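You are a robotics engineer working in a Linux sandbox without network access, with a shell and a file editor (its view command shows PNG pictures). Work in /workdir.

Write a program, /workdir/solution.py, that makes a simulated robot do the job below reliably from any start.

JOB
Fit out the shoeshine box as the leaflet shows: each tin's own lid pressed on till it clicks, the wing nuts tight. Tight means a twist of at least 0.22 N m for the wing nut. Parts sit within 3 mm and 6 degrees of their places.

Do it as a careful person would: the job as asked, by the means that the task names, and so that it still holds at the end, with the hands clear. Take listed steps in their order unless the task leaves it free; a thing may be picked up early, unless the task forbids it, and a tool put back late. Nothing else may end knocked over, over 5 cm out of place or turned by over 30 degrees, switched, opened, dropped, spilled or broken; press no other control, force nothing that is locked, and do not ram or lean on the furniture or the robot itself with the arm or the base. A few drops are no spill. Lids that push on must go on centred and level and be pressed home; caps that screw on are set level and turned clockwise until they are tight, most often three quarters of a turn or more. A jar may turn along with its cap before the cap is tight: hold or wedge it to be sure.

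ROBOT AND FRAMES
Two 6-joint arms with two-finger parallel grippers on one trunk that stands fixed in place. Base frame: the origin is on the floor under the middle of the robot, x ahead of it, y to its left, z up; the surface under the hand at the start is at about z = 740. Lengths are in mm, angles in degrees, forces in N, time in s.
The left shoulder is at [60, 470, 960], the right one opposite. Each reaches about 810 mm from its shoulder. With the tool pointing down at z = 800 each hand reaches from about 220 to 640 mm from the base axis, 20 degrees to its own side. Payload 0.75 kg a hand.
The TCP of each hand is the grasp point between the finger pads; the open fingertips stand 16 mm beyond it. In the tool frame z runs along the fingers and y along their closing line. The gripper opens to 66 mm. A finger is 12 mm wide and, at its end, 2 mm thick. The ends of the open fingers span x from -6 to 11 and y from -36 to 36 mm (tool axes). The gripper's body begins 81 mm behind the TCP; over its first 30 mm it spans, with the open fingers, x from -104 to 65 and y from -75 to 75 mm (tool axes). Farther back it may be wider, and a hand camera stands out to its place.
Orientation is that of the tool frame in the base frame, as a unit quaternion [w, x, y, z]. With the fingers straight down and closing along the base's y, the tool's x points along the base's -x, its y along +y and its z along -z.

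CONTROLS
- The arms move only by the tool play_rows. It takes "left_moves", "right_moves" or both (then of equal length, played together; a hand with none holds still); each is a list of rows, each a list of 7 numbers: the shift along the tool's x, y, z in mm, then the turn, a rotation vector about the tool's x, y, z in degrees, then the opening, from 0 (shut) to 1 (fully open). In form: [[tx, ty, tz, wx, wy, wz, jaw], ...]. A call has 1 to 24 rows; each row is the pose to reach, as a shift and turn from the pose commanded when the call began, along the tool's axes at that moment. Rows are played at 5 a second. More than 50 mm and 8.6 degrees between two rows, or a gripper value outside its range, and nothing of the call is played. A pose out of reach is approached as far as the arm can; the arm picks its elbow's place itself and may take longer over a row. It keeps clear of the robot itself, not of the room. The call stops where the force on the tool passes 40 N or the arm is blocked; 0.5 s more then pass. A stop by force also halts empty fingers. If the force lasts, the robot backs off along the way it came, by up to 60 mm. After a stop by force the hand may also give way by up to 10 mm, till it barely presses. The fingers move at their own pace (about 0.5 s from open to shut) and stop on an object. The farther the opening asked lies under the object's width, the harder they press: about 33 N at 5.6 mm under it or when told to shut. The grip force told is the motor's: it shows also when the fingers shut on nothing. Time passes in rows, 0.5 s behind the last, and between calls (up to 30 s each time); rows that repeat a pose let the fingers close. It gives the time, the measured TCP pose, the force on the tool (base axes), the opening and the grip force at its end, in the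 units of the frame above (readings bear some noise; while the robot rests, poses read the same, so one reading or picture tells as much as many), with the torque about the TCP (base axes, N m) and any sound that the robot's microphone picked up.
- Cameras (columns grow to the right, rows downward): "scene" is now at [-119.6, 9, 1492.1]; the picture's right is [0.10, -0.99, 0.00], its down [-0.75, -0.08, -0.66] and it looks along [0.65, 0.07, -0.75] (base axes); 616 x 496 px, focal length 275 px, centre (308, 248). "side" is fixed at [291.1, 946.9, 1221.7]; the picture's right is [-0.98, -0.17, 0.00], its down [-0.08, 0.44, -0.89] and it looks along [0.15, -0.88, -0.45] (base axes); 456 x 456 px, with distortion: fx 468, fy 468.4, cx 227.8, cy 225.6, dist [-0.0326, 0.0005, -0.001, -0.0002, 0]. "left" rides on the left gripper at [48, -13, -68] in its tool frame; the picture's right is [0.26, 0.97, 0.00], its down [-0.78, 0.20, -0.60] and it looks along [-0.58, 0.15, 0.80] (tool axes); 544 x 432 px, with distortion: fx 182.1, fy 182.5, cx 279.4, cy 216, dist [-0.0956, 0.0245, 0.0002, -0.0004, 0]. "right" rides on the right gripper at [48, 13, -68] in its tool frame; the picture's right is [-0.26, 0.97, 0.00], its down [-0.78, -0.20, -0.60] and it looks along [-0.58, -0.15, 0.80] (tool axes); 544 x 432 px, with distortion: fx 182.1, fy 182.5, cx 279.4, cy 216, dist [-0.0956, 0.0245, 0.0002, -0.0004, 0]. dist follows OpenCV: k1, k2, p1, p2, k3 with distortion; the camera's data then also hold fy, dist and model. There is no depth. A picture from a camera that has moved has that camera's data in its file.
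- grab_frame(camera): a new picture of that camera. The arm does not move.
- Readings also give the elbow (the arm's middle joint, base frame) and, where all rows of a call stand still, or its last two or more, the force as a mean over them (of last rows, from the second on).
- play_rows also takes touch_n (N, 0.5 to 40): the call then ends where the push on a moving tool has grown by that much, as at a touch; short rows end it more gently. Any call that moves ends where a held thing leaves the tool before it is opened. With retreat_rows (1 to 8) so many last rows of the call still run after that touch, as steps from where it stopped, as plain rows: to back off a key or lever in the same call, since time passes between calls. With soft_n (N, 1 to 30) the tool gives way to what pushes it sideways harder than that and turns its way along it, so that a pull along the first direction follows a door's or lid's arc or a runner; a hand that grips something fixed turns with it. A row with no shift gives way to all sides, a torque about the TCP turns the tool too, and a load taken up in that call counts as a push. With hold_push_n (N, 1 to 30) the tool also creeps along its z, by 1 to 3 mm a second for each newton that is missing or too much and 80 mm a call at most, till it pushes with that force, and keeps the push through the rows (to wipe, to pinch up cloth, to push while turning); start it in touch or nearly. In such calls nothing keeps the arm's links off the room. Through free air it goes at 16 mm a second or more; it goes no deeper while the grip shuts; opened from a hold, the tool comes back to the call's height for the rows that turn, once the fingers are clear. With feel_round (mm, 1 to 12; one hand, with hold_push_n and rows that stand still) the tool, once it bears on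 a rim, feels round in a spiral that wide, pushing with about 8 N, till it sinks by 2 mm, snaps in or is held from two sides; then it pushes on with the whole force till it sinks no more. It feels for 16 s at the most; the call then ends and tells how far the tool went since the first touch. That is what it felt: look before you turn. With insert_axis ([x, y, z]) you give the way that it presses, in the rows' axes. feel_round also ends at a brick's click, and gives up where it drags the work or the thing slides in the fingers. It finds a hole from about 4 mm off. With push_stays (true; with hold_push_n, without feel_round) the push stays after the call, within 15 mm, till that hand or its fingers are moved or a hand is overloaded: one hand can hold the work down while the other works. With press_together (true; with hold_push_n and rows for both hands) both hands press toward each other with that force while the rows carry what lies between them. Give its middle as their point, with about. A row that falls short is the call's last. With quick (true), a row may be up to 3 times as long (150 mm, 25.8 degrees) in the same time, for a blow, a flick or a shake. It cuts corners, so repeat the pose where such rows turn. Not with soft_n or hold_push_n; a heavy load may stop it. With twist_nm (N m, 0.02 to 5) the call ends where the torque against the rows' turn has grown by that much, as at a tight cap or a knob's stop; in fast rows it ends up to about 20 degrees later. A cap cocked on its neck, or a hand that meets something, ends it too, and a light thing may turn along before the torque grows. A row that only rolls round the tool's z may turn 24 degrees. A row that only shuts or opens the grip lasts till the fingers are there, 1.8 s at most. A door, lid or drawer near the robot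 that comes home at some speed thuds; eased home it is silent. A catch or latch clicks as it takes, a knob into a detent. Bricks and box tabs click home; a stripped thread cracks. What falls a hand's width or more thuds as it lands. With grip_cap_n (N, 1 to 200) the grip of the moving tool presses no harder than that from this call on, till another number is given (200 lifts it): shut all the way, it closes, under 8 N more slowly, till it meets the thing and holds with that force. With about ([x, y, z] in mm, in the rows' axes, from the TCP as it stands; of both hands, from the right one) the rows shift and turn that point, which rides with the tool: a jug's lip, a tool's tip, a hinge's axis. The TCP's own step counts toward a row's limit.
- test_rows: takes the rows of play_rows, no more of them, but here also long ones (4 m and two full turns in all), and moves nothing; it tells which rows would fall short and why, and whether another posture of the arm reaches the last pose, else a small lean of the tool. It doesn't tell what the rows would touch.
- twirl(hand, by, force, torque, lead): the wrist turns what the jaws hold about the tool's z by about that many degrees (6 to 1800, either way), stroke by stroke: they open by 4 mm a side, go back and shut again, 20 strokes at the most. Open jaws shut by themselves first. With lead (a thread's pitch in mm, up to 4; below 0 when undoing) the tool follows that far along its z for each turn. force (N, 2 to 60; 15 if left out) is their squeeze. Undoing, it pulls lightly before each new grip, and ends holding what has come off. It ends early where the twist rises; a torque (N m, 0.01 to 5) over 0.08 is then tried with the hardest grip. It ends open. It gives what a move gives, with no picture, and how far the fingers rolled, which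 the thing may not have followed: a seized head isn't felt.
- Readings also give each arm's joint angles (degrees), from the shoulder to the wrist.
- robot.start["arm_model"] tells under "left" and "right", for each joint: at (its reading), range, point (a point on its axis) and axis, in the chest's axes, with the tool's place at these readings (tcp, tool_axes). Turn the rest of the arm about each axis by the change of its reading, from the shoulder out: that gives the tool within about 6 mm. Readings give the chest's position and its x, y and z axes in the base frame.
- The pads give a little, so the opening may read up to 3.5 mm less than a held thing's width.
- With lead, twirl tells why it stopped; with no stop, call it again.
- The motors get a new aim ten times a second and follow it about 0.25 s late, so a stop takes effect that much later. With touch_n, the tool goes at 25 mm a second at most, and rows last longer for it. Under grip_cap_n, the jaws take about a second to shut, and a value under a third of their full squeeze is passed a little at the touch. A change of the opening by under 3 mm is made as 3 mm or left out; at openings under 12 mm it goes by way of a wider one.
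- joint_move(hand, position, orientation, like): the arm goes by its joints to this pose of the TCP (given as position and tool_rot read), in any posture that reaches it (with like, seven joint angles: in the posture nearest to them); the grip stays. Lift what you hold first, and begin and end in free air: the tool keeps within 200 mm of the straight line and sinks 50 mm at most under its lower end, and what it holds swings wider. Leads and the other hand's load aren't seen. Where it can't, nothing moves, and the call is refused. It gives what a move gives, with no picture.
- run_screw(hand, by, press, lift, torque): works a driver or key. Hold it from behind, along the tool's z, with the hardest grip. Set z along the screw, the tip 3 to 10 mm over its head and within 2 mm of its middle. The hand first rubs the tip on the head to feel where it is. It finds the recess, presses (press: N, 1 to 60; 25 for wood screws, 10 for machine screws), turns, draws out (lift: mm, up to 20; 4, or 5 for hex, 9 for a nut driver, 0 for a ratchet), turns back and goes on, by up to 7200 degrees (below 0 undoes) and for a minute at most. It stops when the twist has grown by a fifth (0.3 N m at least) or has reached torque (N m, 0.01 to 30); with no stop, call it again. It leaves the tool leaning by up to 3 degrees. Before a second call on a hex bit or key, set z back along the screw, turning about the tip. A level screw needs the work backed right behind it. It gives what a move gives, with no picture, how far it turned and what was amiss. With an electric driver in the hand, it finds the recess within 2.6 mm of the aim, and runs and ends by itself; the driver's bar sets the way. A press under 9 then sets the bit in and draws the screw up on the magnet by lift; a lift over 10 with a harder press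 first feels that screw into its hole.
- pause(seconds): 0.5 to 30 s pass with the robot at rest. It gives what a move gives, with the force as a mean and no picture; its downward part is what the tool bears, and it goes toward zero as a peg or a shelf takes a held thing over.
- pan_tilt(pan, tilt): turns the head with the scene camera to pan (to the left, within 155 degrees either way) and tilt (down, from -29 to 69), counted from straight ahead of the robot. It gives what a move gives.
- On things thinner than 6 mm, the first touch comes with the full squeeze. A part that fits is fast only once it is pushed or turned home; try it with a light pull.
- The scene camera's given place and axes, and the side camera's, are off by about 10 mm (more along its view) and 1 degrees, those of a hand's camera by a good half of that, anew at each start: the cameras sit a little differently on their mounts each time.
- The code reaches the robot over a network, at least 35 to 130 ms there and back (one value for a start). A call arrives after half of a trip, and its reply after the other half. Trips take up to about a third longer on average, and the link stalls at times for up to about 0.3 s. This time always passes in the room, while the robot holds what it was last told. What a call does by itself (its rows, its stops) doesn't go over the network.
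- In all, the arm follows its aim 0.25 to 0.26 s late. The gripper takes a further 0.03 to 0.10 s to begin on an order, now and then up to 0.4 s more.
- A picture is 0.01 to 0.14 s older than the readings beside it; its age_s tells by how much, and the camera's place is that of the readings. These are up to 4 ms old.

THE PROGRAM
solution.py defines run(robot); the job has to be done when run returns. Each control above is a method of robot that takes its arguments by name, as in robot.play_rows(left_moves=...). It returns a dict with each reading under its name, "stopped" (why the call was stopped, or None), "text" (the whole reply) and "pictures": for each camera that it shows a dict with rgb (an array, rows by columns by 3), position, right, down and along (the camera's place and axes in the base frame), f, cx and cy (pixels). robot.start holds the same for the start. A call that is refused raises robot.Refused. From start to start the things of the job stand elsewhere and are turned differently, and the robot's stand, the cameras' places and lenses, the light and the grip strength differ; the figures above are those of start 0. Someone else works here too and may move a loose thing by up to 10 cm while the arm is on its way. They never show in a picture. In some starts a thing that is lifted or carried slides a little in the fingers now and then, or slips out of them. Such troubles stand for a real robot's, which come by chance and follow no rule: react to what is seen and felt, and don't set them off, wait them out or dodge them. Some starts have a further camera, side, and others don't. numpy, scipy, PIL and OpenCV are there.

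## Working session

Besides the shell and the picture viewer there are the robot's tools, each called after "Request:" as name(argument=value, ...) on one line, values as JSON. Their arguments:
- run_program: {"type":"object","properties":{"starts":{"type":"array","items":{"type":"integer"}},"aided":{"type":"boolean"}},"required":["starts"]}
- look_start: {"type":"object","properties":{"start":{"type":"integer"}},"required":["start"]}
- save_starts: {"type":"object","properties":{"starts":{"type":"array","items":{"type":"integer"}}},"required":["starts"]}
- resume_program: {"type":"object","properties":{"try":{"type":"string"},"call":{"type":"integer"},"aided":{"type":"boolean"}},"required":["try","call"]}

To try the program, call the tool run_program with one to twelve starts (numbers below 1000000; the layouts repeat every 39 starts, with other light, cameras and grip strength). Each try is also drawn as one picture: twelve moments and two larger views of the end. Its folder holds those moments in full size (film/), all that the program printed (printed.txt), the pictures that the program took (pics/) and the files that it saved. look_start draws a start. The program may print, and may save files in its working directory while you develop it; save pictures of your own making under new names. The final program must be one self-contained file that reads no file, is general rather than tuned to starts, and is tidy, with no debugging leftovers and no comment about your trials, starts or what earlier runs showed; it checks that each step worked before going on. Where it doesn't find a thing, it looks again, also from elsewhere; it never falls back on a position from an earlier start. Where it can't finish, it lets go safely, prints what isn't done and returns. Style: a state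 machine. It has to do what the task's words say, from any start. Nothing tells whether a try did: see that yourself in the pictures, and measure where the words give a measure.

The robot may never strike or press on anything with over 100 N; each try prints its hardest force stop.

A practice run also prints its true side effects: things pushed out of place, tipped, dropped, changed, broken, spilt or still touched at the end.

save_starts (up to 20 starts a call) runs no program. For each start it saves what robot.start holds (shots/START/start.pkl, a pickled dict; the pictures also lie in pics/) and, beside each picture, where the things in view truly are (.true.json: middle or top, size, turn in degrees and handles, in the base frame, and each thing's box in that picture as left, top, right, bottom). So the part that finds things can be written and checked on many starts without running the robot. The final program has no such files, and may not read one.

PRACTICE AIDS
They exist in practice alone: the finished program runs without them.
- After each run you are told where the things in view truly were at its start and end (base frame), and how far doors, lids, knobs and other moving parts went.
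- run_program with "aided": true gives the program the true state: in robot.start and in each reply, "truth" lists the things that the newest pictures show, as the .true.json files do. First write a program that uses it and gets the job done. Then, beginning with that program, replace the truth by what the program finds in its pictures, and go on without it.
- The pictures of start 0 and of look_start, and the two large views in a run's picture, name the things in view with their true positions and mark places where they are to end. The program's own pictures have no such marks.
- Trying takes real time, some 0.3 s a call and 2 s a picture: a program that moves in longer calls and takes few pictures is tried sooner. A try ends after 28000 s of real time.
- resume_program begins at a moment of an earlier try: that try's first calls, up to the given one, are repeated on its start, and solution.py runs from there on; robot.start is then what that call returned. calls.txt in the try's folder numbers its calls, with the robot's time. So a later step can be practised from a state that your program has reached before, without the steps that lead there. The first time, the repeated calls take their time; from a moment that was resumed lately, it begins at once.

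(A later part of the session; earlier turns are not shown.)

```bash
cd /workdir && cat src/i_hands.py
```

```text
# ---------------------------------------------------------------- what the hands do

PARK = {hand: pose((250, -side * 520, 1080), DOWN) for hand, side in SIDE.items()}
ENTRY = {"long": 32, "short": 32, "tin": 7, "lid": 8, "bottle": 7, "dauber": 7, "bar": 28, "nut": 12, "pad": 12}
FEEL_PUSH = {"long": 8, "short": 8, "tin": 4, "bottle": 4, "bar": 6, "nut": 3, "pad": 6}
PECKS = [(0, 0), (0, 0)] + [(r * math.cos(2.4 * k), r * math.sin(2.4 * k)) for k, r in enumerate(np.linspace(0.6, 1.6, 10))]
THREAD_START, TIGHT = 6.0, 0.33


class Hands:
    """The moves of the job. Each checks that it worked and raises Trouble if it did not."""

    def __init__(self, cell, planner, finder, layout):
        self.cell, self.planner, self.finder, self.layout = cell, planner, finder, layout
        self.box, self.bar = cell.first("box"), cell.first("bar")

    def park(self):
        for arm in sorted(self.cell.arms.values(), key=lambda arm: -arm.T[2, 3]):
            if norm(unstep(inv(PARK[arm.hand]) @ arm.read)) > 40:
                self.planner.travel(arm, arm.tool_at(joints_for(arm.hand, PARK[arm.hand])))

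    def retreat(self, arm, height=45):
        """Draw a hand up and away from whatever it touches."""
        ways = (lifted(arm.T, height), lifted(arm.T, height / 2), arm.T @ pose((0, 0, -height)))
        path = next(filter(None, (arm.line(T, 8) for T in ways)), None)
        if path:
            arm.follow(path)

    @staticmethod
    def check_hold(arm, grasp):
        if not max(grasp.width - 4, 1.2) < arm.width < grasp.width + 2.5:
            raise Trouble(f"the {arm.hand} hand has no proper hold")

    def near(self, thing):
        """The large things that help to place a hand near a thing."""
        return [t for t in (self.box, self.bar) if t is not thing and t.known and not isinstance(t.parent, Arm)
                and norm((t.T - thing.T)[:3, 3]) < 330]

    def watch(self, arm, thing):
        """Look at a thing at the box; the box has to show where it is expected."""
        if self.box not in self.cell.look(arm, self.box, *[self.bar] * (self.bar.seated and thing is not self.bar), thing)[1]:
            raise Trouble("the box is not where it was")

    @staticmethod
    def above(thing, hold, height):
        """The tool's pose over a grasp, with its fingertips so high above the thing."""
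        tool = thing.T @ hold
        return lifted(tool, at(thing.T, thing.shape.points)[:, 2].max() - at(tool, PINCH)[2] + height)

    def approach(self, plan, thing):
        """Bring the open hand over a thing and look at it. Tells whether the plan's grasp still fits."""
        arm, hold, expected = plan.arm, plan.pick.twin @ plan.grasp.tool, thing.T
        self.planner.travel(arm, self.above(thing, hold, 28), plan.grasp.wide)
        view, shown = self.cell.look(arm, *self.near(thing), thing)
        if thing not in shown and not thing.parent and not self.finder.confirm(thing, view):
            raise Trouble(f"the {thing.name} is not where it was")
        q, obstacles = arm.joints(thing.T @ hold), self.planner.obstacles(arm, [thing])
        return (norm((thing.T - expected)[:3, 3]) < 20 and q is not None
                and self.planner.clearance(arm, q, plan.grasp.wide, obstacles, 1) > 0)

    def pick(self, plan, thing):
        arm, hold = plan.arm, plan.pick.twin @ plan.grasp.tool
        arm.go(self.above(thing, hold, 9), 10)
        self.cell.look(arm, thing)
        arm.settle(self.above(thing, hold, 8), 2.0)
        arm.go(thing.T @ hold, 7)
        arm.settle(thing.T @ hold, 1.5)
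        local = inv(arm.T) @ thing.T @ plan.pick.twin
        arm.grip(*[plan.grasp.width] * (plan.grasp.width > 12), SHUT)
        self.check_hold(arm, plan.grasp)
        lift, thing.seated = ENTRY[thing.kind] + 15 if thing.parent else 30, False
        thing.put(arm, local, 1, 1, 1.5, 2, 2, 1.5)
        arm.go(raised(arm.T, lift), 5)
        self.check_hold(arm, plan.grasp)
        self.cell.look(arm, thing)

    def stance_for(self, plan, thing):
        """The stance at a plan's goal for the thing as it now lies in the hand."""
        grasp = Grasp(inv(thing.local), plan.grasp.width, 0)
        return self.planner.placing(plan.arm, thing, grasp, plan.goal, 40.0) or plan.place

    def let_go(self, plan, thing, parent):
        """Unload the arm, open the fingers as far as there is room, and draw them up."""
        arm, grasp = plan.arm, plan.grasp
        obstacles = self.planner.obstacles(arm)
        openings = np.linspace(grasp.wide, grasp.loose, 5)
        arm.grip(SHUT)
        thing.hand_to(parent, 0.5, 0.5, 1, 1, 1, 0.5)
        arm.grip(next((o for o in openings if self.planner.clearance(arm, arm.q, o, obstacles, 2) > 1.5), grasp.loose))
        self.retreat(arm, 45)

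    def set_down(self, plan, thing):
        """Stand the held thing on the table or on the bar."""
        arm = plan.arm
        place = plan.goal.T @ self.stance_for(plan, thing).twin
        self.planner.travel(arm, raised(place, 30) @ inv(thing.local))
        self.check_hold(arm, plan.grasp)
        self.cell.look(arm, *self.near(thing), thing)
        arm.go(raised(place, 6) @ inv(thing.local), 6)
        self.cell.look(arm, thing)
        arm.go(raised(place, -1.5) @ inv(thing.local), 2, free=False)
        self.check_hold(arm, plan.grasp)
        self.let_go(plan, thing, None)
        thing.put(None, flat(*thing.T[:2, 3], place[2, 3], yaw_of(thing.T)), self.finder.doubt(thing))
        self.cell.look(arm, thing)

    def hover(self, plan, thing, seat):
        """Bring the held thing just over its seat in the box, looking at both as it comes nearer."""
        arm, entry = plan.arm, ENTRY[thing.kind]

        def aim(height, swing=0):
            return self.box.T @ raised(seat, height) @ flat(0, 0, 0, swing) @ inv(thing.local)

        def room(swing):
            q = arm.joints(aim(entry + 24, swing))
            return -99 if q is None else self.planner.clearance(arm, q, arm.width, self.planner.obstacles(arm), 9, thing) - strain(q)

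        swing = max((20, -20, 15, -15, 25, -25), key=room) if thing.kind == "long" else 0
        self.planner.travel(arm, aim(max(entry + 24, 45), swing))
        for height, swing in [(entry + 14, swing)] * bool(swing) + [(entry + 12, 0), (entry + 4, 0)]:
            self.check_hold(arm, plan.grasp)
            self.watch(arm, thing)
            arm.go(aim(height, swing), 5)

    def height(self, thing, seat):
        return (inv(self.box.T @ seat) @ thing.T)[2, 3]

    def sink(self, plan, thing, seat, floor):
        """Lower the held thing into its seat down to floor: straight if it goes, else feeling or pecking for it."""
        arm, entry = plan.arm, ENTRY[thing.kind]
        for peck in PECKS[:3] if thing.kind in FEEL_PUSH else PECKS:
            def aim(height):
                return self.box.T @ shifted(seat, (*peck, height)) @ inv(thing.local)
            self.watch(arm, thing)
            arm.settle(aim(max(entry + 2.5, floor)))
            if floor > entry - 3:
                return arm.go(aim(floor), 1.5, free=False)
            for stop in sorted({max(floor, entry - 4.5), floor}, reverse=True):
                arm.go(aim(stop), 1.5 if stop > entry - 8 else 3, free=False)
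                if self.height(thing, seat) > stop + 2.5:
                    break
            if self.height(thing, seat) > floor + 2.5 and thing.kind in FEEL_PUSH:
                arm.follow([arm.q] * 2, hold_push_n=FEEL_PUSH[thing.kind], feel_round=3, insert_axis=(-arm.T[2, :3]).tolist())
            self.check_hold(arm, plan.grasp)
            self.watch(arm, thing)
            if self.height(thing, seat) < floor + 3:
                return None
            arm.go(raised(arm.T, entry + 4 - self.height(thing, seat)), 3)
        raise Trouble(f"the {thing.name} does not go in")

    def insert(self, plan, thing):
        stance = self.stance_for(plan, thing)
        seat = plan.goal.local @ stance.twin
        self.hover(plan, thing, seat)
        self.sink(plan, thing, seat, stance.drop)
        self.let_go(plan, thing, self.box)
        thing.put(self.box, seat, 0.5, 0.5, 0.7, 0.7, 0.7, 0.3)

    def verify(self, arm, thing):
        """Measure how a thing has come to lie in the box. Tells whether it shows there at all."""
        view, shown = self.cell.look(arm, self.box)
        doubts = np.array([np.zeros(6), (2.5, 2.5, 3, 5, 5, 2 * (thing.kind not in ROUND_KINDS))])
        fit = self.cell.measure(view, thing, doubts=doubts)
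        return bool(shown and fit and fit.good)

    def press(self, thing, point, forces, sound=None):
        """Press a point of a thing straight down with the shut fingertips. Tells whether the sound was heard."""
        stances = [(stance, arm) for arm in self.cell.arms.values() if (stance := self.planner.poke(arm, thing, point))]
        if not stances:
            raise Trouble(f"no fingertip gets at the {thing.name}")
        stance, arm = min(stances, key=lambda pair: pair[0].cost)
        tool, heard = inv(self.box.T) @ stance.tool, False
        self.planner.travel(arm, raised(self.box.T @ tool, 40), SHUT)
        self.cell.look(arm, self.box)
        arm.go(raised(self.box.T @ tool, 6), 7)
        arm.settle(raised(self.box.T @ tool, 4), 1.0)
        arm.go(self.box.T @ tool, 2, free=False)
        touch = arm.q
        for force in forces:
            reply = arm.follow([arm.bearing(touch, -EZ * share * force) for share in (0.85, 1, 1)], free=False)
            heard = sound is not None and sound in (reply.get("heard") or "")
            if heard or reply["stopped"]:
                break
        arm.follow([touch], free=False)
        self.retreat(arm, 45)
        return heard

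    def start_nut(self, plan, nut):
        """Set the held nut on its stud with the wrist wound back, and turn it under a light push."""
        arm = plan.arm
        seats = [plan.goal.local @ twin for twin in TWINS["tin"]]
        rolls = [(abs(SIDE[arm.hand] * q[5] + 155), k) for k, seat in enumerate(seats)
                 if (q := arm.joints(self.box.T @ seat @ inv(nut.local))) is not None]
        if not rolls:
            raise Trouble("the stud is out of reach")
        seat = seats[min(rolls)[1]]
        self.hover(plan, nut, seat)
        self.sink(plan, nut, seat, THREAD_START)
        axis = nut.local[:3, 3].tolist()
        while SIDE[arm.hand] * arm.q[5] < 100:
            rows = [[0, 0, 0, *(-nut.local[:3, 2] * 6.5 * (k + 1)), 0] for k in range(10)]
            reply = self.cell.robot.play_rows(**{arm.hand + "_moves": rows}, about=axis, hold_push_n=3, twist_nm=0.3)
            before = arm.q[5]
            arm.arrived(reply)
            if reply["stopped"] or abs(arm.q[5] - before) < 30:
                break
        self.check_hold(arm, plan.grasp)
        height = self.height(nut, seat)
        self.let_go(plan, nut, self.box)
        nut.put(self.box, flat(*seat[:2, 3], seat[2, 3] + height, yaw_of(nut.local)), 0.3, 0.3, 1, 0.5, 0.5, 3)

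    def straddle(self, arm, nut):
        """The tool's pose with a finger on either side of a nut's hub, between its wings, the wrist wound back."""
        axis = flat(*nut.T[:3, 3], yaw_of(nut.T))
        tools = [axis @ pose((0, 0, 22), rz(yaw) @ DOWN) @ pose((-1, 0, 0)) for yaw in (-20, 160)]
        rolls = [(abs(SIDE[arm.hand] * q[5] + 60), k) for k, T in enumerate(tools) if (q := arm.joints(T)) is not None]
        if not rolls:
            raise Trouble("the stud is out of reach")
        return tools[min(rolls)[1]]

    def screw(self, nut):
        """Run a started nut down by its wings, half a turn a stroke, and tighten it."""
        arm = min(self.cell.arms.values(), key=lambda arm: reach(arm, nut.T[:3, 3]))
        self.planner.travel(arm, raised(self.straddle(arm, nut), 24), 50)
        idle = []
        for _ in range(16):
            self.watch(arm, nut)
            tool = self.straddle(arm, nut)
            turn_back = SIDE[arm.hand] * (arm.joints(tool)[5] - arm.q[5])
            if abs(turn_back) > 20:
                arm.roll(turn_back, 20)
            arm.settle(tool, 0.8)
            arm.grip(20)
            begin = arm.q[5]
            reply = arm.roll(min(215, 160 - SIDE[arm.hand] * begin), 10, free=False, twist_nm=0.15)
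            tight = bool(reply["stopped"]) and self.tighten(arm, float(np.median(idle or [0.12])))
            idle += [] if reply["stopped"] else [arm.twist]
            turned = SIDE[arm.hand] * (arm.q[5] - begin)
            nut.local = nut.local @ flat(0, 0, -turned / 430, min(0, 35 - turned))
            nut.loosen(0, 0, 0.3, 0, 0, 8)
            arm.roll(-8, 8, free=False)
            arm.grip(50)
            if tight:
                self.retreat(arm, 35)
                return self.watch(arm, nut)
            arm.roll(8 - turned, 20)
        raise Trouble("the nut does not tighten")

    def tighten(self, arm, idle):
        """Turn on in small steps till the twist is well above that of the wrist alone."""
        for _ in range(30):
            if abs(arm.twist) >= abs(idle) + TIGHT:
                return True
            if SIDE[arm.hand] * arm.q[5] > 165:
                break
            arm.arrived(self.cell.robot.play_rows(**{arm.hand + "_moves": [[0, 0, 0, 0, 0, 2, arm.opening / FULL_OPENING]]}))
        return False

    def pinch_stud(self, arm, x, lean):
        def tool(height):
            return raised(self.layout.stud_tool(arm, self.box.T, x, lean), height)
        self.planner.travel(arm, tool(40), 30)
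        self.cell.look(arm, self.box)
        arm.go(tool(22), 8)
        self.cell.look(arm, self.box)
        arm.go(tool(0), 6)
        arm.settle(tool(0), 1.0)
        arm.grip(SHUT)
        self.check_hold(arm, STUD_GRASP)

    def haul(self, haul):
        """Take the box by its two studs and set it down at its new place."""
        (near, near_x), (far, far_x) = haul.near, haul.far
        leans = self.layout.stud_leans(near, near_x, haul.pull + self.layout.carry(haul.pull[-1], haul.goal))
        self.pinch_stud(near, near_x, leans[0])
        if len(haul.pull) > 1:
            near.follow(self.layout.stud_path(near, near_x, haul.pull, leans), free=False)
            self.box.put(None, haul.pull[-1], 4, 6, 3, 1, 1.5, 2)
            self.check_hold(near, STUD_GRASP)
            self.cell.look(None, self.box)
            self.cell.look(near, self.box)
        poses = [self.box.T] + self.layout.carry(self.box.T, haul.goal)
        far_leans = self.layout.stud_leans(far, far_x, poses)
        self.pinch_stud(far, far_x, far_leans[0])
        leans = self.layout.stud_leans(near, near_x, poses, [leans[len(haul.pull) - 1]])
        self.cell.play({near: (self.layout.stud_path(near, near_x, poses, leans), SHUT),
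                        far: (self.layout.stud_path(far, far_x, poses, far_leans), SHUT)}, False)
        self.box.put(None, haul.goal, 4, 4, FLAT, FLAT, FLAT, 1.5)
        self.cell.play({arm: ([arm.q], 30) for arm in (near, far)}, False)
        for arm in (near, far):
            self.retreat(arm, 40)
            self.cell.look(arm, self.box)
```

```bash
cd /workdir && cat src/j_job.py
```

```text
# ---------------------------------------------------------------- the job

COLOURS = ("black", "brown", "neutral")
THINGS = [("leaflet", "leaflet", None), ("box", "box", None), ("footrest bar", "bar", None), ("foot pad", "pad", None),
          ("pad's rest", "rest", None), ("rack", "rack", None), ("long divider", "long", None),
          *[("short divider", "short", None)] * 2, *[(f"{c}-capped bottle", "bottle", c) for c in ("blue", "red")],
          *[(f"{c} {kind}", kind, c) for c in COLOURS for kind in ("tin", "lid")],
          *[("dauber", "dauber", None)] * 2, *[("wing nut", "nut", None)] * 2]
LEAFLET = [("long", None, flat(0, 0, DECK_Z)),
           *[("short", None, flat(x, 0, DECK_Z, 90)) for x in (-CROSS_X, CROSS_X)],
           *[(kind, colour, flat(x, -ROW_Y, z)) for kind, z in (("tin", POCKET_Z), ("lid", POCKET_Z + 14))
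             for colour, x in zip(COLOURS, (-POCKET_X, 0, POCKET_X))],
           ("bottle", "blue", flat(-POCKET_X, ROW_Y, POCKET_Z)),
           *[("dauber", None, flat(x, ROW_Y, POCKET_Z)) for x in (-DAUBER_X, DAUBER_X)],
           ("bottle", "red", flat(POCKET_X, ROW_Y, POCKET_Z)),
           ("bar", None, flat(0, 0, GABLE_Z)),
           *[("nut", None, flat(x, 0, GABLE_Z + BAR_HEIGHT)) for x in (-STUD_X, STUD_X)],
           ("pad", None, flat(0, 0, GABLE_Z + BAR_HEIGHT - PEG_LENGTH))]
DROPS = {"tin": range(0, 19, 2), "lid": range(8, 19, 2), "pad": (0, 3, 6)}
LAST_GRASPS = {"nut": pinches((0, 0, 4), 16.5, 14, most=0)}
MOST_TROUBLES = 4


class State(enum.Enum):
    SURVEY = enum.auto()
    LOOK_OVER = enum.auto()
    SEARCH = enum.auto()
    PLAN = enum.auto()
    MOVE_BOX = enum.auto()
    APPROACH = enum.auto()
    PICK = enum.auto()
    SET_DOWN = enum.auto()
    INSERT = enum.auto()
    CHECK = enum.auto()
    PRESS = enum.auto()
    SCREW = enum.auto()
    RECOVER = enum.auto()
    FINISH = enum.auto()
    DONE = enum.auto()


class Task:
    """One part's place in the box, and how far the work on it has come."""

    def __init__(self, box, kind, colour, seat):
        self.kind, self.colour = kind, colour
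        self.goal = Goal(box, seat, DROPS.get(kind, (0,)), LAST_GRASPS.get(kind))
        self.thing, self.done, self.troubles = None, False, 0

    def suits(self, thing):
        return (thing.kind, thing.colour) == (self.kind, self.colour)


class Job:
    """The state machine: each state is the method of its name, which gives the next state."""

    def __init__(self, robot):
        self.cell = Cell(robot)
        self.planner, self.finder = Planner(self.cell), Finder(self.cell)
        self.things = [self.cell.add(*entry) for entry in THINGS]
        self.layout, self.box = Layout(self.cell, self.planner), self.cell.first("box")
        self.hands = Hands(self.cell, self.planner, self.finder, self.layout)
        self.tasks = [Task(self.box, *entry) for entry in LEAFLET]
        self.state, self.box_place, self.haul = State.SURVEY, None, None
        self.thing, self.leg, self.origin, self.tries = None, None, None, 0

    @property
    def task(self):
        return next((task for task in self.tasks if not task.done), self.tasks[-1])

    def run(self):
        while self.state is not State.DONE:
            self.state = self.advance()

    def advance(self):
        try:
            return getattr(self, self.state.name.lower())()
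        except (Trouble, self.cell.robot.Refused) as trouble:
            print(f"{self.state.name}: {trouble}")
            self.task.troubles += 1
            if self.state is State.FINISH:
                return State.DONE
            return State.RECOVER if self.task.troubles <= MOST_TROUBLES + 3 else State.FINISH

    def survey(self):
        """Clear the head's view, find the large things, and look at all the table with both hands."""
        paths = {arm: self.planner.sweep(arm, arm.q, arm.joints(PARK[arm.hand])) for arm in self.cell.arms.values()}
        length = max(map(len, paths.values()))
        self.cell.play({arm: (path + path[-1:] * (length - len(path)), FULL_OPENING) for arm, path in paths.items()})
        self.cell.robot.pan_tilt(pan=0, tilt=48)
        views = [self.cell.picture()]
        self.finder.find_landmarks(views[0])
        for arm in self.cell.arms.values():
            for T in vantages(arm):
                arm.follow(self.planner.sweep(arm, arm.q, arm.joints(T)))
                views.append(self.cell.picture(arm))
                self.finder.calibrate(views[-1])
            arm.follow(self.planner.sweep(arm, arm.q, paths[arm][-1]))
        self.finder.find_all(self.things, views)
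        return State.PLAN

    def look_over(self):
        self.hands.park()
        self.finder.refresh()
        return State.PLAN

    def search(self):
        """Look for what is missing with both hands, from other places each time."""
        views = []
        for arm in self.cell.arms.values():
            for T in vantages(arm, 1.0):
                with contextlib.suppress(Trouble):
                    self.planner.travel(arm, T, FULL_OPENING)
                    views.append(self.cell.picture(arm))
                    self.finder.calibrate(views[-1])
            self.hands.park()
        self.finder.find_all([t for t in self.things if t.local is None], views + [self.cell.picture()])
        if not self.box.known or not (self.task.thing or self.spares()):
            raise Trouble("a part is missing")
        return State.PLAN

    def spares(self):
        return [t for t in self.things if t.known and not t.seated and self.task.suits(t)]

    def plan(self):
        """Decide what is to be moved next, and how."""
        if self.leg and self.leg.arm.held:
            return self.plan_held()
        if self.task.done or self.task.troubles > MOST_TROUBLES:
            return State.FINISH
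        if not self.box.known or not (self.task.thing or self.spares()):
            return State.SEARCH
        if not self.box_is_set:
            return self.plan_box()
        if self.task.thing:
            return State.CHECK
        self.thing = min(self.spares(), key=lambda thing: norm((thing.T - self.task.goal.T)[:3, 3]) + 500 * (not thing.parent))
        self.leg = self.layout.route(self.thing, self.task.goal)
        if self.leg is None:
            raise Trouble(f"there is no way to bring the {self.thing.name}")
        return State.APPROACH

    @property
    def box_is_set(self):
        return (self.box.known and self.box_place is not None
                and norm(unstep(inv(self.box_place) @ self.box.T) * vec(1, 1, 1, 3, 3, 3)) < 25)

    def plan_held(self):
        """A part that is still in a hand gets a second try; after that it is put down and taken anew."""
        if self.tries < 2 and self.box_is_set and self.leg.goal.parent:
            return State.INSERT
        self.leg = self.layout.put_away(self.leg.arm, self.thing, self.leg.grasp, self.origin) or self.leg
        return State.INSERT if self.leg.goal.parent else State.SET_DOWN

    def plan_box(self):
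        """Choose where the box is to stand; whatever is in its way is moved first."""
        for landing in self.layout.landings()[:6]:
            if norm(landing.T - self.box.T) > 0:
                self.haul = self.layout.haul(landing.T)
            pull = self.haul.pull if norm(landing.T - self.box.T) > 0 else [self.box.T]
            blockers = landing.blockers + [t for t in self.layout.touched(pull[1:], 5) if t.kind in GRASPS]
            if blockers:
                self.thing = min(blockers, key=lambda thing: thing.kind == "bar")
                self.leg = self.layout.aside(self.thing, [self.box.T, landing.T] + pull[-1:] * (self.thing.kind != "bar"))
                if self.leg:
                    return State.APPROACH
            elif norm(landing.T - self.box.T) > 0:
                return State.MOVE_BOX
            else:
                self.box_place = self.box.T
                if self.box.T[1, 0] > 0 and not self.tasks[0].done:
                    self.tasks[1:3] = sorted(self.tasks[1:3], key=lambda task: -task.goal.T[1, 3])
                return State.PLAN
        raise Trouble("there is no room for the box")

    def move_box(self):
        self.hands.haul(self.haul)
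        return State.LOOK_OVER

    def approach(self):
        if self.hands.approach(self.leg, self.thing):
            return State.PICK
        raise Trouble(f"the {self.thing.name} lies otherwise than planned for")

    def pick(self):
        self.origin, self.tries = Goal(self.thing.parent, self.thing.local), 0
        self.hands.pick(self.leg, self.thing)
        return State.INSERT if self.leg.goal.parent else State.SET_DOWN

    def set_down(self):
        self.hands.set_down(self.leg, self.thing)
        return State.LOOK_OVER

    def insert(self):
        self.tries += 1
        (self.hands.start_nut if self.thing.kind == "nut" else self.hands.insert)(self.leg, self.thing)
        if not self.hands.verify(self.leg.arm, self.thing):
            print("not verified")
        if self.leg.goal is not self.task.goal:
            return State.LOOK_OVER
        self.task.thing, self.thing.seated = self.thing, True
        return State.CHECK

    def misfit(self, task):
        """How far a task's part is from its seat: sideways, in height, and tilted."""
        off = inv(task.goal.T) @ task.thing.T
        return norm(off[:2, 3]), off[2, 3], tilt_of(off)

    def check(self):
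        """See that the part sits in its place, and go on to fasten it if it is a lid or a nut."""
        task = self.task
        if task.kind == "nut":
            return State.SCREW
        aside, high, tilt = self.misfit(task)
        if aside > 2.8 or high > 3 + (task.kind == "lid") or tilt > 5.5:
            task.thing.seated, task.thing = False, None
            raise Trouble(f"the {self.thing.name} does not sit right")
        task.done = task.kind != "lid"
        return State.LOOK_OVER if task.done else State.PRESS

    def press(self):
        if not self.hands.press(self.task.thing, (0, 0, 10), (8, 16, 24, 30, 36), "snap"):
            raise Trouble(f"the {self.task.thing.name} does not click")
        self.task.done = True
        return State.LOOK_OVER

    def screw(self):
        self.hands.screw(self.task.thing)
        self.task.done = True
        return State.LOOK_OVER

    def recover(self):
        """Draw the hands back. A part that has left the fingers has to be looked for."""
        for arm in self.cell.arms.values():
            held = arm.held
            if held and arm.width < max(self.leg.grasp.width - 6, 1.2):
                held.local, held.parent = None, None
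            if arm.T[2, 3] < TABLE_Z + 220:
                if not arm.held:
                    arm.grip(min(FULL_OPENING, arm.width + 8))
                self.hands.retreat(arm)
        return State.LOOK_OVER

    def finish(self):
        for task in self.tasks:
            if not task.done:
                print("not done:", task.colour or "", task.kind)
        self.hands.park()
        return State.DONE


def run(robot):
    Job(robot).run()
```

```bash
cd /workdir && cat src/a_geo.py src/e_cell.py src/z_dev.py
```

```text
import collections
import contextlib
import enum
import functools
import itertools
import math

import cv2
import numpy as np
from scipy.spatial import ConvexHull
from scipy.spatial.transform import Rotation

# ---------------------------------------------------------------- rigid motions

EX, EY, EZ = np.eye(3)
DOWN = np.diag([-1.0, 1.0, -1.0])


def vec(*values):
    return np.array(values, float)


def norm(v):
    return float(np.linalg.norm(v))


def unit(v):
    return np.asarray(v, float) / max(norm(v), 1e-12)


def wrap(angle, period=360.0):
    return (angle + period / 2) % period - period / 2


def rx(angle):
    c, s = math.cos(math.radians(angle)), math.sin(math.radians(angle))
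    return np.array([[1, 0, 0], [0, c, -s], [0, s, c]])


def ry(angle):
    c, s = math.cos(math.radians(angle)), math.sin(math.radians(angle))
    return np.array([[c, 0, s], [0, 1, 0], [-s, 0, c]])


def rz(angle):
    c, s = math.cos(math.radians(angle)), math.sin(math.radians(angle))
    return np.array([[c, -s, 0], [s, c, 0], [0, 0, 1]])


def turn(rotvec):
    """The matrix of a rotation vector given in degrees."""
    return cv2.Rodrigues(np.radians(np.asarray(rotvec, float)))[0]


def rotvec(R):
    """The rotation vector of a matrix, in degrees."""
    return Rotation.from_matrix(R[:3, :3]).as_rotvec(degrees=True)


def pose(p=(0, 0, 0), R=None):
    T = np.eye(4)
    T[:3, 3] = p
    if R is not None:
        T[:3, :3] = R
    return T


def flat(x, y, z, yaw=0.0):
    return pose((x, y, z), rz(yaw))


def inv(T):
    return pose(-T[:3, :3].T @ T[:3, 3], T[:3, :3].T)


def at(T, points):
    return np.asarray(points, float) @ T[:3, :3].T + T[:3, 3]


def shifted(T, by):
    return pose(T[:3, 3] + by, T[:3, :3])


def raised(T, height):
    return shifted(T, EZ * height)


def yaw_of(T):
    return math.degrees(math.atan2(T[1, 0], T[0, 0]))


def tilt_of(T):
    return math.degrees(math.acos(min(1.0, max(-1.0, T[2, 2]))))


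def step(d):
    """The small motion (shift in mm, turn in degrees) as a pose."""
    return pose(d[:3], turn(d[3:]))


def unstep(T):
    return np.r_[T[:3, 3], rotvec(T)]


def blend(A, B, share):
    return A @ step(unstep(inv(A) @ B) * share)


def skew(v):
    return np.array([[0, -v[2], v[1]], [v[2], 0, -v[0]], [-v[1], v[0], 0]])


# ---------------------------------------------------------------- arm kinematics

SIDE = {"left": -1.0, "right": 1.0}
SHOULDER = {"left": vec(60, 470, 960), "right": vec(60, -470, 960)}
UPPER_ARM, ELBOW_BEND, FOREARM, HAND = 305.85, 11.23, 300.0, 199.7
FLANGE = np.array([[0.0, 0, 1], [0, 1, 0], [-1, 0, 0]])
JOINT_LOW = vec(-172, -100, 31, -120, 8, -172)
JOINT_HIGH = vec(172, 68, 165, 120, 122, 172)


def arm_chain(hand, q):
    """Tool pose, joint points and joint axes at the six joint angles q."""
    s = SIDE[hand]
    base = rz(s * q[0])
    elbow = SHOULDER[hand] + base @ ry(q[1] + ELBOW_BEND) @ EZ * UPPER_ARM
    fore = base @ ry(q[1] + q[2] - 90)
    wrist = elbow + fore[:, 0] * FOREARM
    rolled = fore @ rx(s * q[3])
    bent = rolled @ ry(q[4])
    tool = pose(wrist + bent[:, 0] * HAND, bent @ rx(s * q[5]) @ FLANGE)
    points = np.array([SHOULDER[hand], SHOULDER[hand], elbow, wrist, wrist, wrist])
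    axes = np.array([s * EZ, base[:, 1], base[:, 1], s * fore[:, 0], rolled[:, 1], s * bent[:, 0]])
    return tool, points, axes


def forward(hand, q):
    return arm_chain(hand, q)[0]


def jacobian(hand, q):
    """Shift (mm) and turn (degrees) of the tool, in base axes, for a degree of each joint."""
    tool, points, axes = arm_chain(hand, q)
    return np.vstack([np.cross(axes, tool[:3, 3] - points).T * math.pi / 180, axes.T])


def joints_for(hand, T):
    """Joint angles (elbow up, wrist bent down) for a tool pose; None beyond the arm's length."""
    s = SIDE[hand]
    w = T[:3, 3] - T[:3, 2] * HAND - SHOULDER[hand]
    length = norm(w)
    if not 60 < length < UPPER_ARM + FOREARM:
        return None
    heading = math.degrees(math.atan2(w[1], w[0]))
    bend = math.degrees(math.acos((length ** 2 - UPPER_ARM ** 2 - FOREARM ** 2) / (2 * UPPER_ARM * FOREARM)))
    lift = math.degrees(math.acos((length ** 2 + UPPER_ARM ** 2 - FOREARM ** 2) / (2 * UPPER_ARM * length)))
    q1 = math.degrees(math.atan2(math.hypot(w[0], w[1]), w[2])) - lift - ELBOW_BEND
    q2 = bend + ELBOW_BEND
    M = (rz(heading) @ ry(q1 + q2 - 90)).T @ T[:3, :3] @ FLANGE.T
    q4 = math.degrees(math.acos(min(1.0, max(-1.0, M[0, 0]))))
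    q3 = math.degrees(math.atan2(M[1, 0], -M[2, 0]))
    q5 = math.degrees(math.atan2(M[0, 1], M[0, 2]))
    return vec(s * heading, q1, q2, s * q3, q4, s * q5)


# ---------------------------------------------------------------- the arms, the things and looking at them

FULL_OPENING = 66.0
FLAT = 0.02
USUAL_SCORE = {"table": 0.84, "box": 0.8, "bar": 0.9, "rest": 0.85, "pad": 0.8, "long": 0.82, "short": 0.82,
               "rack": 0.64, "tin": 0.68, "lid": 0.68, "bottle": 0.68, "nut": 0.7}


class Thing:
    """A thing's pose: on the table, in a hand or in the box, whichever is its parent."""

    def __init__(self, cell, name, kind, colour=None):
        self.filter, self.name, self.kind, self.colour = cell.filter, name, kind, colour
        self.shape, self.parent, self.local, self.seated = SHAPES[kind], None, None, False
        self.part = self.filter.enrol(self, np.zeros(6))

    def correct(self, change):
        if self.local is not None:
            self.local = self.local @ step(change)

    def put(self, parent, local, *deviations):
        self.parent, self.local = parent, local
        self.filter.fade(self.part, 0.0)
        self.loosen(*deviations)

    def loosen(self, *deviations):
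        self.filter.loosen(self.part, *deviations)

    def hand_to(self, parent, *deviations):
        """Let the thing, as it lies, go along with another parent from now on."""
        self.put(parent, inv(parent.T) @ self.T if parent else self.T, *deviations)

    @contextlib.contextmanager
    def imagined(self, parent, local):
        """Let the thing be elsewhere for the sake of a plan."""
        real = self.parent, self.local
        self.parent, self.local = parent, local
        try:
            yield
        finally:
            self.parent, self.local = real

    @property
    def known(self):
        return self.local is not None and (self.parent is None or self.parent.known)

    @property
    def doubts(self):
        """How far it may have moved since it was last seen: as a rule, and after a knock or a slip."""
        if isinstance(self.parent, Arm):
            doubts = [(0.5, 0.2, 0.5, 0.3, 1.5, 0.3), (3, 0.5, 4, 1, 7, 1)]
        elif self.parent:
            doubts = [(0.2, 0.2, 0.2, 0.1, 0.1, 0.1)]
        elif self.kind == "pad":
            doubts = [(0.3, 0.3, 0.5, 1, 0.5, 0.3), (5, 5, 3, 8, 3, 4)]
        else:
            yaw = min(15, 400 / self.shape.radius)
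            doubts = [(0.3, 0.3, 0, 0, 0, 0.1), (6, 6, 0, 0, 0, yaw)] + [(22, 22, 0, 0, 0, 6)] * (self.kind == "box")
        return np.array(doubts) * vec(1, 1, 1, 1, 1, self.kind not in ROUND_KINDS)

    @property
    def T(self):
        return self.parent.T @ self.local if self.parent else self.local

    def frame(self):
        return (self.parent.frame() if self.parent else self.filter.origin()).then(self.local, self.part)


class Mount:
    """Where a camera truly sits in the frame that carries it."""

    def __init__(self, cell, local, *deviations):
        self.filter, self.nominal, self.deviations = cell.filter, local, deviations
        self.local, self.part = local, cell.filter.enrol(self, *deviations)

    def correct(self, change):
        self.local = self.local @ step(change)

    def forget(self):
        self.local = self.nominal
        self.filter.fade(self.part, 0.0)
        self.filter.loosen(self.part, *self.deviations)


class Arm:
    """One arm: the errors of its readings, the slack of its joints, and its moves."""

    DRIFT = vec(0.05, 0.08, 0.08, 0.15, 0.15, 0.15)
    JITTER = vec(0.08, 0.09, 0.12, 0.2, 0.15, 0.2)
    STIFFNESS = vec(80, 270, 227, 40, 110, 9)
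    known = True

    def __init__(self, cell, hand):
        self.cell, self.hand, self.filter = cell, hand, cell.filter
        start = cell.robot.start
        self.take_readings(start)
        self.opening = FULL_OPENING
        self.slack, self.doubt = self.dead_band(self.q)[0], np.ones(6)
        self.offsets, self.drift = np.zeros(6), np.zeros(6)
        self.part = self.filter.enrol(self, (0.8, 0.6, 0.7, 2.2, 1.9, 2.8), self.DRIFT)
        self.base = Mount(cell, pose(SHOULDER[hand]), (6, 3, 2, 0.3, 0.3, 0.01))
        self.camera_read, self.pictures = inv(self.read) @ View(start["pictures"][hand]).read, 1
        self.camera = Mount(cell, self.camera_read, (3.5, 3.5, 5.5, 0.4, 0.4, 0.4))

    def take_readings(self, reply):
        w, x, y, z = reply[self.hand + "_tool_rot"]
        self.locate(pose(reply[self.hand + "_position"], Rotation.from_quat([x, y, z, w]).as_matrix()))
        self.width = reply[self.hand + "_gripper_width"]
        self.force = vec(*reply[self.hand + "_wrist_force"])
        self.twist = float(self.read[:3, 2] @ reply[self.hand + "_wrist_torque"])

    def take_camera_place(self, place):
        """A picture tells the camera's place, and with it the tool's, once more."""
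        self.pictures += 1
        self.camera_read = blend(self.camera_read, inv(self.read) @ place, 1 / self.pictures)
        before = self.q
        self.locate(blend(self.read, place @ inv(self.camera_read), 0.5))
        self.slack += before - self.q

    def locate(self, read):
        self.read, self.q = read, joints_for(self.hand, read)

    def correct(self, change):
        self.offsets, self.drift = self.offsets + change[:6], self.drift + change[6:]

    def tool_at(self, q):
        """The tool's true pose when the joints read q."""
        return self.base.local @ pose(-SHOULDER[self.hand]) @ forward(self.hand, q + self.offsets + self.drift)

    @property
    def T(self):
        return self.tool_at(self.q)

    @property
    def held(self):
        return next((thing for thing in self.cell.things if thing.known and thing.parent is self), None)

    def frame(self, q=None):
        q = (self.q if q is None else q) + self.offsets + self.drift
        tool, slopes = forward(self.hand, q), jacobian(self.hand, q)
        frame = self.filter.origin().then(self.base.local, self.base.part).then(pose(-SHOULDER[self.hand]) @ tool)
        frame.slope[:, self.part] += np.tile(np.vstack([tool[:3, :3].T @ slopes[:3], tool[:3, :3].T @ slopes[3:]]), 2)
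        return frame

    def camera_frame(self, q):
        return self.frame(q).then(self.camera.local, self.camera.part)

    def joints(self, T):
        """The readings at which the tool truly has the pose T; None where the arm can't get there."""
        q = joints_for(self.hand, pose(SHOULDER[self.hand]) @ inv(self.base.local) @ T)
        if q is None:
            return None
        q = q - self.offsets - self.drift
        return q if (q > JOINT_LOW).all() and (q < JOINT_HIGH).all() else None

    def bodies(self, q=None, opening=None):
        """The shapes of fingers, hand, forearm and upper arm with their poses."""
        q = self.q if q is None else q
        tool, points = self.tool_at(q), arm_chain(self.hand, q + self.offsets)[1]
        opening = self.width if opening is None else opening
        return [(fingers_shape(round(max(opening, 0))), tool), (HAND_SHAPE, tool),
                (FOREARM_SHAPE, pointing(points[2], points[3])), (UPPER_ARM_SHAPE, pointing(points[1], points[2]))]

    def dead_band(self, q):
        """How far each joint's aim lies beyond it at rest: the middle of that range and half its width."""
        tool = forward(self.hand, q)
        reach = norm((at(tool, (0, 0, -100)) - SHOULDER[self.hand])[:2]) / 100
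        return vec(0, -0.2 * reach, -0.3, 0, -0.08, 0), vec(0.13, 0.16 * reach, 0.35, 0.12, 0.17, 0.12)

    def rows(self, path, opening):
        """Rows that take the joints along path: each joint is led by its slack, the way it has to go."""
        begin = inv(forward(self.hand, self.q + self.slack))
        middle, half = self.dead_band(self.q)
        here, slack, heading, rows = self.q.copy(), np.clip(self.slack, middle - half, middle + half), np.zeros(6), []
        for q, jaw in zip(path, np.broadcast_to(opening, len(path))):
            moving = np.abs(q - here) > 0.025
            middle, half = self.dead_band(q)
            heading[moving] = np.sign(q - here)[moving]
            slack[moving], here[moving] = (middle + heading * half)[moving], q[moving]
            rows.append(np.r_[unstep(begin @ forward(self.hand, here + slack)), jaw / FULL_OPENING].tolist())
        return rows, here + slack, heading

    def arrived(self, reply, aim=None, heading=None, free=False):
        """Take in the readings after a move. One through free air shows where the joints' aim really lies."""
        before = self.q
        self.take_readings(reply)
        went, (middle, half) = self.q - before, self.dead_band(self.q)
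        if aim is None:
            self.slack, self.doubt = middle, np.ones(6)
        else:
            self.slack, self.doubt = aim - self.q, self.doubt + (0.02 * norm(went)) ** 2 + 0.0005
        if free:
            moved = (went * heading > 0.06) | (np.abs(went) > 1.5)
            likely = np.where(moved, middle + heading * half, np.clip(self.slack, middle - half, middle + half))
            gain = self.doubt / (self.doubt + self.JITTER ** 2)
            self.slack += gain * (likely - self.slack)
            self.doubt *= 1 - gain * moved
        keep = math.exp(-norm(went) / 40 - 0.01)
        drift = slice(self.part.start + 6, self.part.stop)
        self.drift *= keep
        self.filter.fade(drift, keep)
        self.filter.loosen(drift, self.DRIFT * math.sqrt(1 - keep ** 2))

    def follow(self, path, opening=None, free=True, **options):
        return self.cell.play({self: (path, self.opening if opening is None else opening)}, free, **options)

    def line(self, T, pace=20.0, start=None):
        """Joint readings along the straight way to T, about pace mm apart; None where it leaves the reach."""
        start = self.T if start is None else start
        way, twist = T[:3, 3] - start[:3, 3], rotvec(start[:3, :3].T @ T[:3, :3])
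        count = max(1, math.ceil(norm(way) / pace), math.ceil(norm(twist) / min(5.5, pace)))
        path = [self.joints(pose(start[:3, 3] + way * share, start[:3, :3] @ turn(twist * share)))
                for share in np.arange(1, count + 1) / count]
        return None if any(q is None for q in path) else path

    def go(self, T, pace=20.0, opening=None, free=True, **options):
        path = self.line(T, pace)
        if path is None:
            raise Trouble(f"the {self.hand} arm can't reach there")
        return self.follow(path, opening, free, **options)

    def settle(self, T, within=0.4):
        """Move to T and correct what the soft joints leave over."""
        for _ in range(5):
            off = self.T[:3, 3] - T[:3, 3]
            if norm(off[:2]) < within and abs(off[2]) < 1 + within and norm(rotvec(inv(T) @ self.T)) < 0.7 * within:
                return
            self.go(T, 4)

    def roll(self, angle, pace, **options):
        """Turn the wrist alone; clockwise, seen along the fingers, counts up."""
        shares = np.linspace(0, 1, 1 + math.ceil(abs(angle) / pace))[1:]
        return self.follow([self.q + vec(0, 0, 0, 0, 0, SIDE[self.hand] * angle * share) for share in shares], **options)

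    def bearing(self, q, force):
        """The joints' aim at which the tool, held back at the readings q, presses with this force."""
        return q + np.degrees(jacobian(self.hand, q)[:3].T @ force * 0.18 / math.pi / self.STIFFNESS)

    def grip(self, *openings):
        """Stand still, without pushing, while the fingers go to these openings in turn."""
        return self.follow([self.q] * len(openings), openings, False)


def pointing(start, end):
    z = unit(end - start)
    x = unit(np.cross(z, EY + 0.01 * EX))
    return pose(start, np.column_stack([x, np.cross(z, x), z]))


class Trouble(Exception):
    """A step did not go as planned."""


class Cell:
    """The robot and everything that is known about the things before it."""

    def __init__(self, robot):
        self.robot, self.filter = robot, Filter()
        self.arms = {hand: Arm(self, hand) for hand in SIDE}
        self.head = Mount(self, np.eye(4), (7, 7, 15, 0.9, 0.9, 0.9))
        self.things = []

    def add(self, name, kind, colour=None):
        self.things.append(Thing(self, name, kind, colour))
        return self.things[-1]

    def first(self, kind):
        return next(thing for thing in self.things if thing.kind == kind)

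    def play(self, moves, free=True, **options):
        """Play equally long paths on one or both arms; moves maps an arm to its path and opening."""
        length = len(next(iter(moves.values()))[0])
        for first in range(0, length, 24):
            plans = {arm: arm.rows(path[first:first + 24], opening) for arm, (path, opening) in moves.items()}
            reply = self.robot.play_rows(**{arm.hand + "_moves": plan[0] for arm, plan in plans.items()}, **options)
            for arm, (_, aim, heading) in plans.items():
                arm.opening = float(np.ravel(moves[arm][1])[-1])
                if reply["stopped"] or "hold_push_n" in options:
                    arm.arrived(reply)
                else:
                    arm.arrived(reply, aim, heading, free)
            if reply["stopped"]:
                break
        return reply

    def picture(self, arm=None):
        """A new picture from a hand's camera or the head's, with a function that gives the camera's frame."""
        name = arm.hand if arm else "scene"
        view = View(self.robot.grab_frame(camera=name)["pictures"][name])
        view.arm = arm
        if arm:
            arm.take_camera_place(view.read)
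            view.frame = functools.partial(arm.camera_frame, arm.q)
        else:
            view.frame = lambda: self.filter.origin().then(view.read).then(self.head.local, self.head.part)
        view.postures = {other: (other.q, other.width) for other in self.arms.values()}
        return view

    def screens(self, view, but=()):
        """All that may hide something in a view, in the camera's frame."""
        back, found = inv(view.frame().T), []
        for arm, posture in view.postures.items():
            bodies = [(shape, back @ T, 0.7 if arm is view.arm else 6.0) for shape, T in arm.bodies(*posture)]
            found += bodies[:1] if arm is view.arm else bodies
        found.append((TRUNK_SHAPE, back, 3.0))
        return found + [(t.shape, back @ t.T, 0.3) for t in self.things if t.known and t not in but]

    def measure(self, view, thing, take=True, doubts=(np.zeros(6),)):
        """Fit a thing in a view, allowing that it moved by one of the doubts, and take the fit in if it is good.

        Gives the fit, or None if too little of the thing shows.
        """
        def predict():
            return thing.frame().seen_from(view.frame())
        frame, usual, screens = predict(), USUAL_SCORE.get(thing.kind, 0.75), self.screens(view, [thing])
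        best = None
        for doubt in doubts:
            fit = fit_shape(view, thing.shape, frame.T, self.filter.spread(frame) + variances(doubt), screens, usual)
            if fit and fit.amount >= 5 and (best is None or fit.score > best.score + 0.07):
                best, fit.doubt, fit.good = fit, doubt, fit.score > 0.78 * usual
            if best and best.score > 0.95 * usual:
                break
        if take and best and best.good:
            distance = norm(at(best.T, thing.shape.middle))
            thing.loosen(best.doubt)
            self.filter.observe(predict, best, variances([0.08 + distance / 1500] * 3, [0.06] * 3))
        return best

    def measure_fingers(self, view):
        """Find the camera's place on its mount from the fingers in its picture."""
        def predict():
            return view.arm.frame().seen_from(view.frame())
        frame = predict()
        fit = fit_shape(view, finger_edges(view.arm.width), frame.T, self.filter.spread(frame), good=0.78)
        if fit and fit.score > 0.66:
            self.filter.observe(predict, fit, variances([0.35] * 3, [0.15] * 3))
        return fit

    def look(self, arm, *things):
        """Follow some things up in a new picture. Gives the view and those of the things that show well."""
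        view = self.picture(arm)
        return view, [t for t in things if (fit := self.measure(view, t, doubts=t.doubts)) and fit.good]


# ================================================================ DEV ONLY
import pickle, time, traceback, os, glob, sys
LOG = []
np.set_printoptions(precision=2, suppress=True, linewidth=200)
def _strip(o):
    o = dict(o)
    if 'pictures' in o: o['pictures'] = {k: {a: b for a, b in v.items() if a != 'rgb'} for k, v in o['pictures'].items() if k != 'side'}
    return o
class Rec:
    def __init__(s, r):
        s._r = r; s.start = dict(r.start); s.Refused = r.Refused; LOG.append(('start', {}, _strip(r.start))); s.seen = {}; s.last_truth = []; s.clock = 0; s.note(r.start)
    def note(s, o):
        if o.get('truth'): s.last_truth = o['truth']
        if 'clock' in o: s.clock = o['clock']
    def __getattr__(s, n):
        f = getattr(s._r, n)
        def g(**k):
            o = f(**k); LOG.append((n, k, _strip(o))); s.note(o)
            extra = [l for l in o['text'].split('\n') if l and not l.startswith(('clock', 'left_', 'right_', 'chest', 'head pan', 'left joints allow', 'right joints allow', 'taken', 'stops so far'))]
            if o.get('stopped') or extra: say('   !!', n, o.get('stopped'), extra)
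            return o
        return g
BASE = [0]
def say(*a): print('[%d]' % (BASE[0] + len(LOG) - 1), *a)
class _P(pickle.Pickler):
    def persistent_id(s, o):
        if o is Stance or o is Plan or o is Haul or o is Landing: return 'class ' + o.__name__
        if isinstance(o, State): return 'state ' + o.name
        if isinstance(o, Rec): return 'robot'
        if isinstance(o, type) and globals().get(o.__name__) is o and o.__module__ == __name__: return 'class ' + o.__name__
        if isinstance(o, Shape):
            for k, v in SHAPES.items():
                if v is o: return 'shape ' + k
class _U(pickle.Unpickler):
    def persistent_load(s, i):
        return s.robot if i == 'robot' else State[i[6:]] if i.startswith('state') else globals()[i[6:]] if i.startswith('class') else SHAPES[i[6:]]
def keep(state, label=''):
    n = BASE[0] + len(LOG) - 1
    with open('ck_%04d.pkl' % n, 'wb') as f: _P(f).dump(state)
    if label: say('checkpoint', label)
def restore(robot, tryname, n):
    BASE[0] = n
    u = _U(open('/workdir/runs/%s/ck_%04d.pkl' % (tryname, n), 'rb')); u.robot = robot
    return u.load()
def run(robot):
    t = time.time(); c = time.process_time()
    try: main(Rec(robot))
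    except BaseException: traceback.print_exc(file=sys.stdout)
    finally:
        print('calls', len(LOG), 'real %.0f cpu %.0f' % (time.time() - t, time.process_time() - c))
        pickle.dump(LOG, open('log.pkl', 'wb')); pickle.dump((BASE[0], ITEMS), open('items.pkl', 'wb'))
def kind_of(n):
    for w in ('box', 'long', 'short', 'lid', 'tin', 'bottle', 'dauber', 'bar', 'pad', 'nut'):
        if w in n: return w
def tpose(t): return flat(t['centre'][0], t['centre'][1], t['foot_top_z'][0], t['yaw'])
ITEMS = []
_measure = Cell.measure
def _logged(self, view, thing, *a, **k):
    fr = thing.frame().seen_from(view.frame())
    item = dict(call=view.call, name=thing.name, kind=thing.kind, T0=fr.T, spread=self.filter.spread(fr), cam=view.frame().T, held=isinstance(thing.parent, Arm),
                arm=view.arm and (view.arm.width, inv(view.frame().T) @ view.arm.T), others=[(t.kind, inv(view.frame().T) @ t.T) for t in self.things if t.known and t is not thing])
    f = _measure(self, view, thing, *a, **k)
    item.update(T=f and f.T, score=f and f.score); ITEMS.append(item)
    return f
Cell.measure = _logged
_picture = Cell.picture
def _numbered(self, *a, **k):
    v = _picture(self, *a, **k); v.call = BASE[0] + len(LOG) - 1; return v
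Cell.picture = _numbered
```

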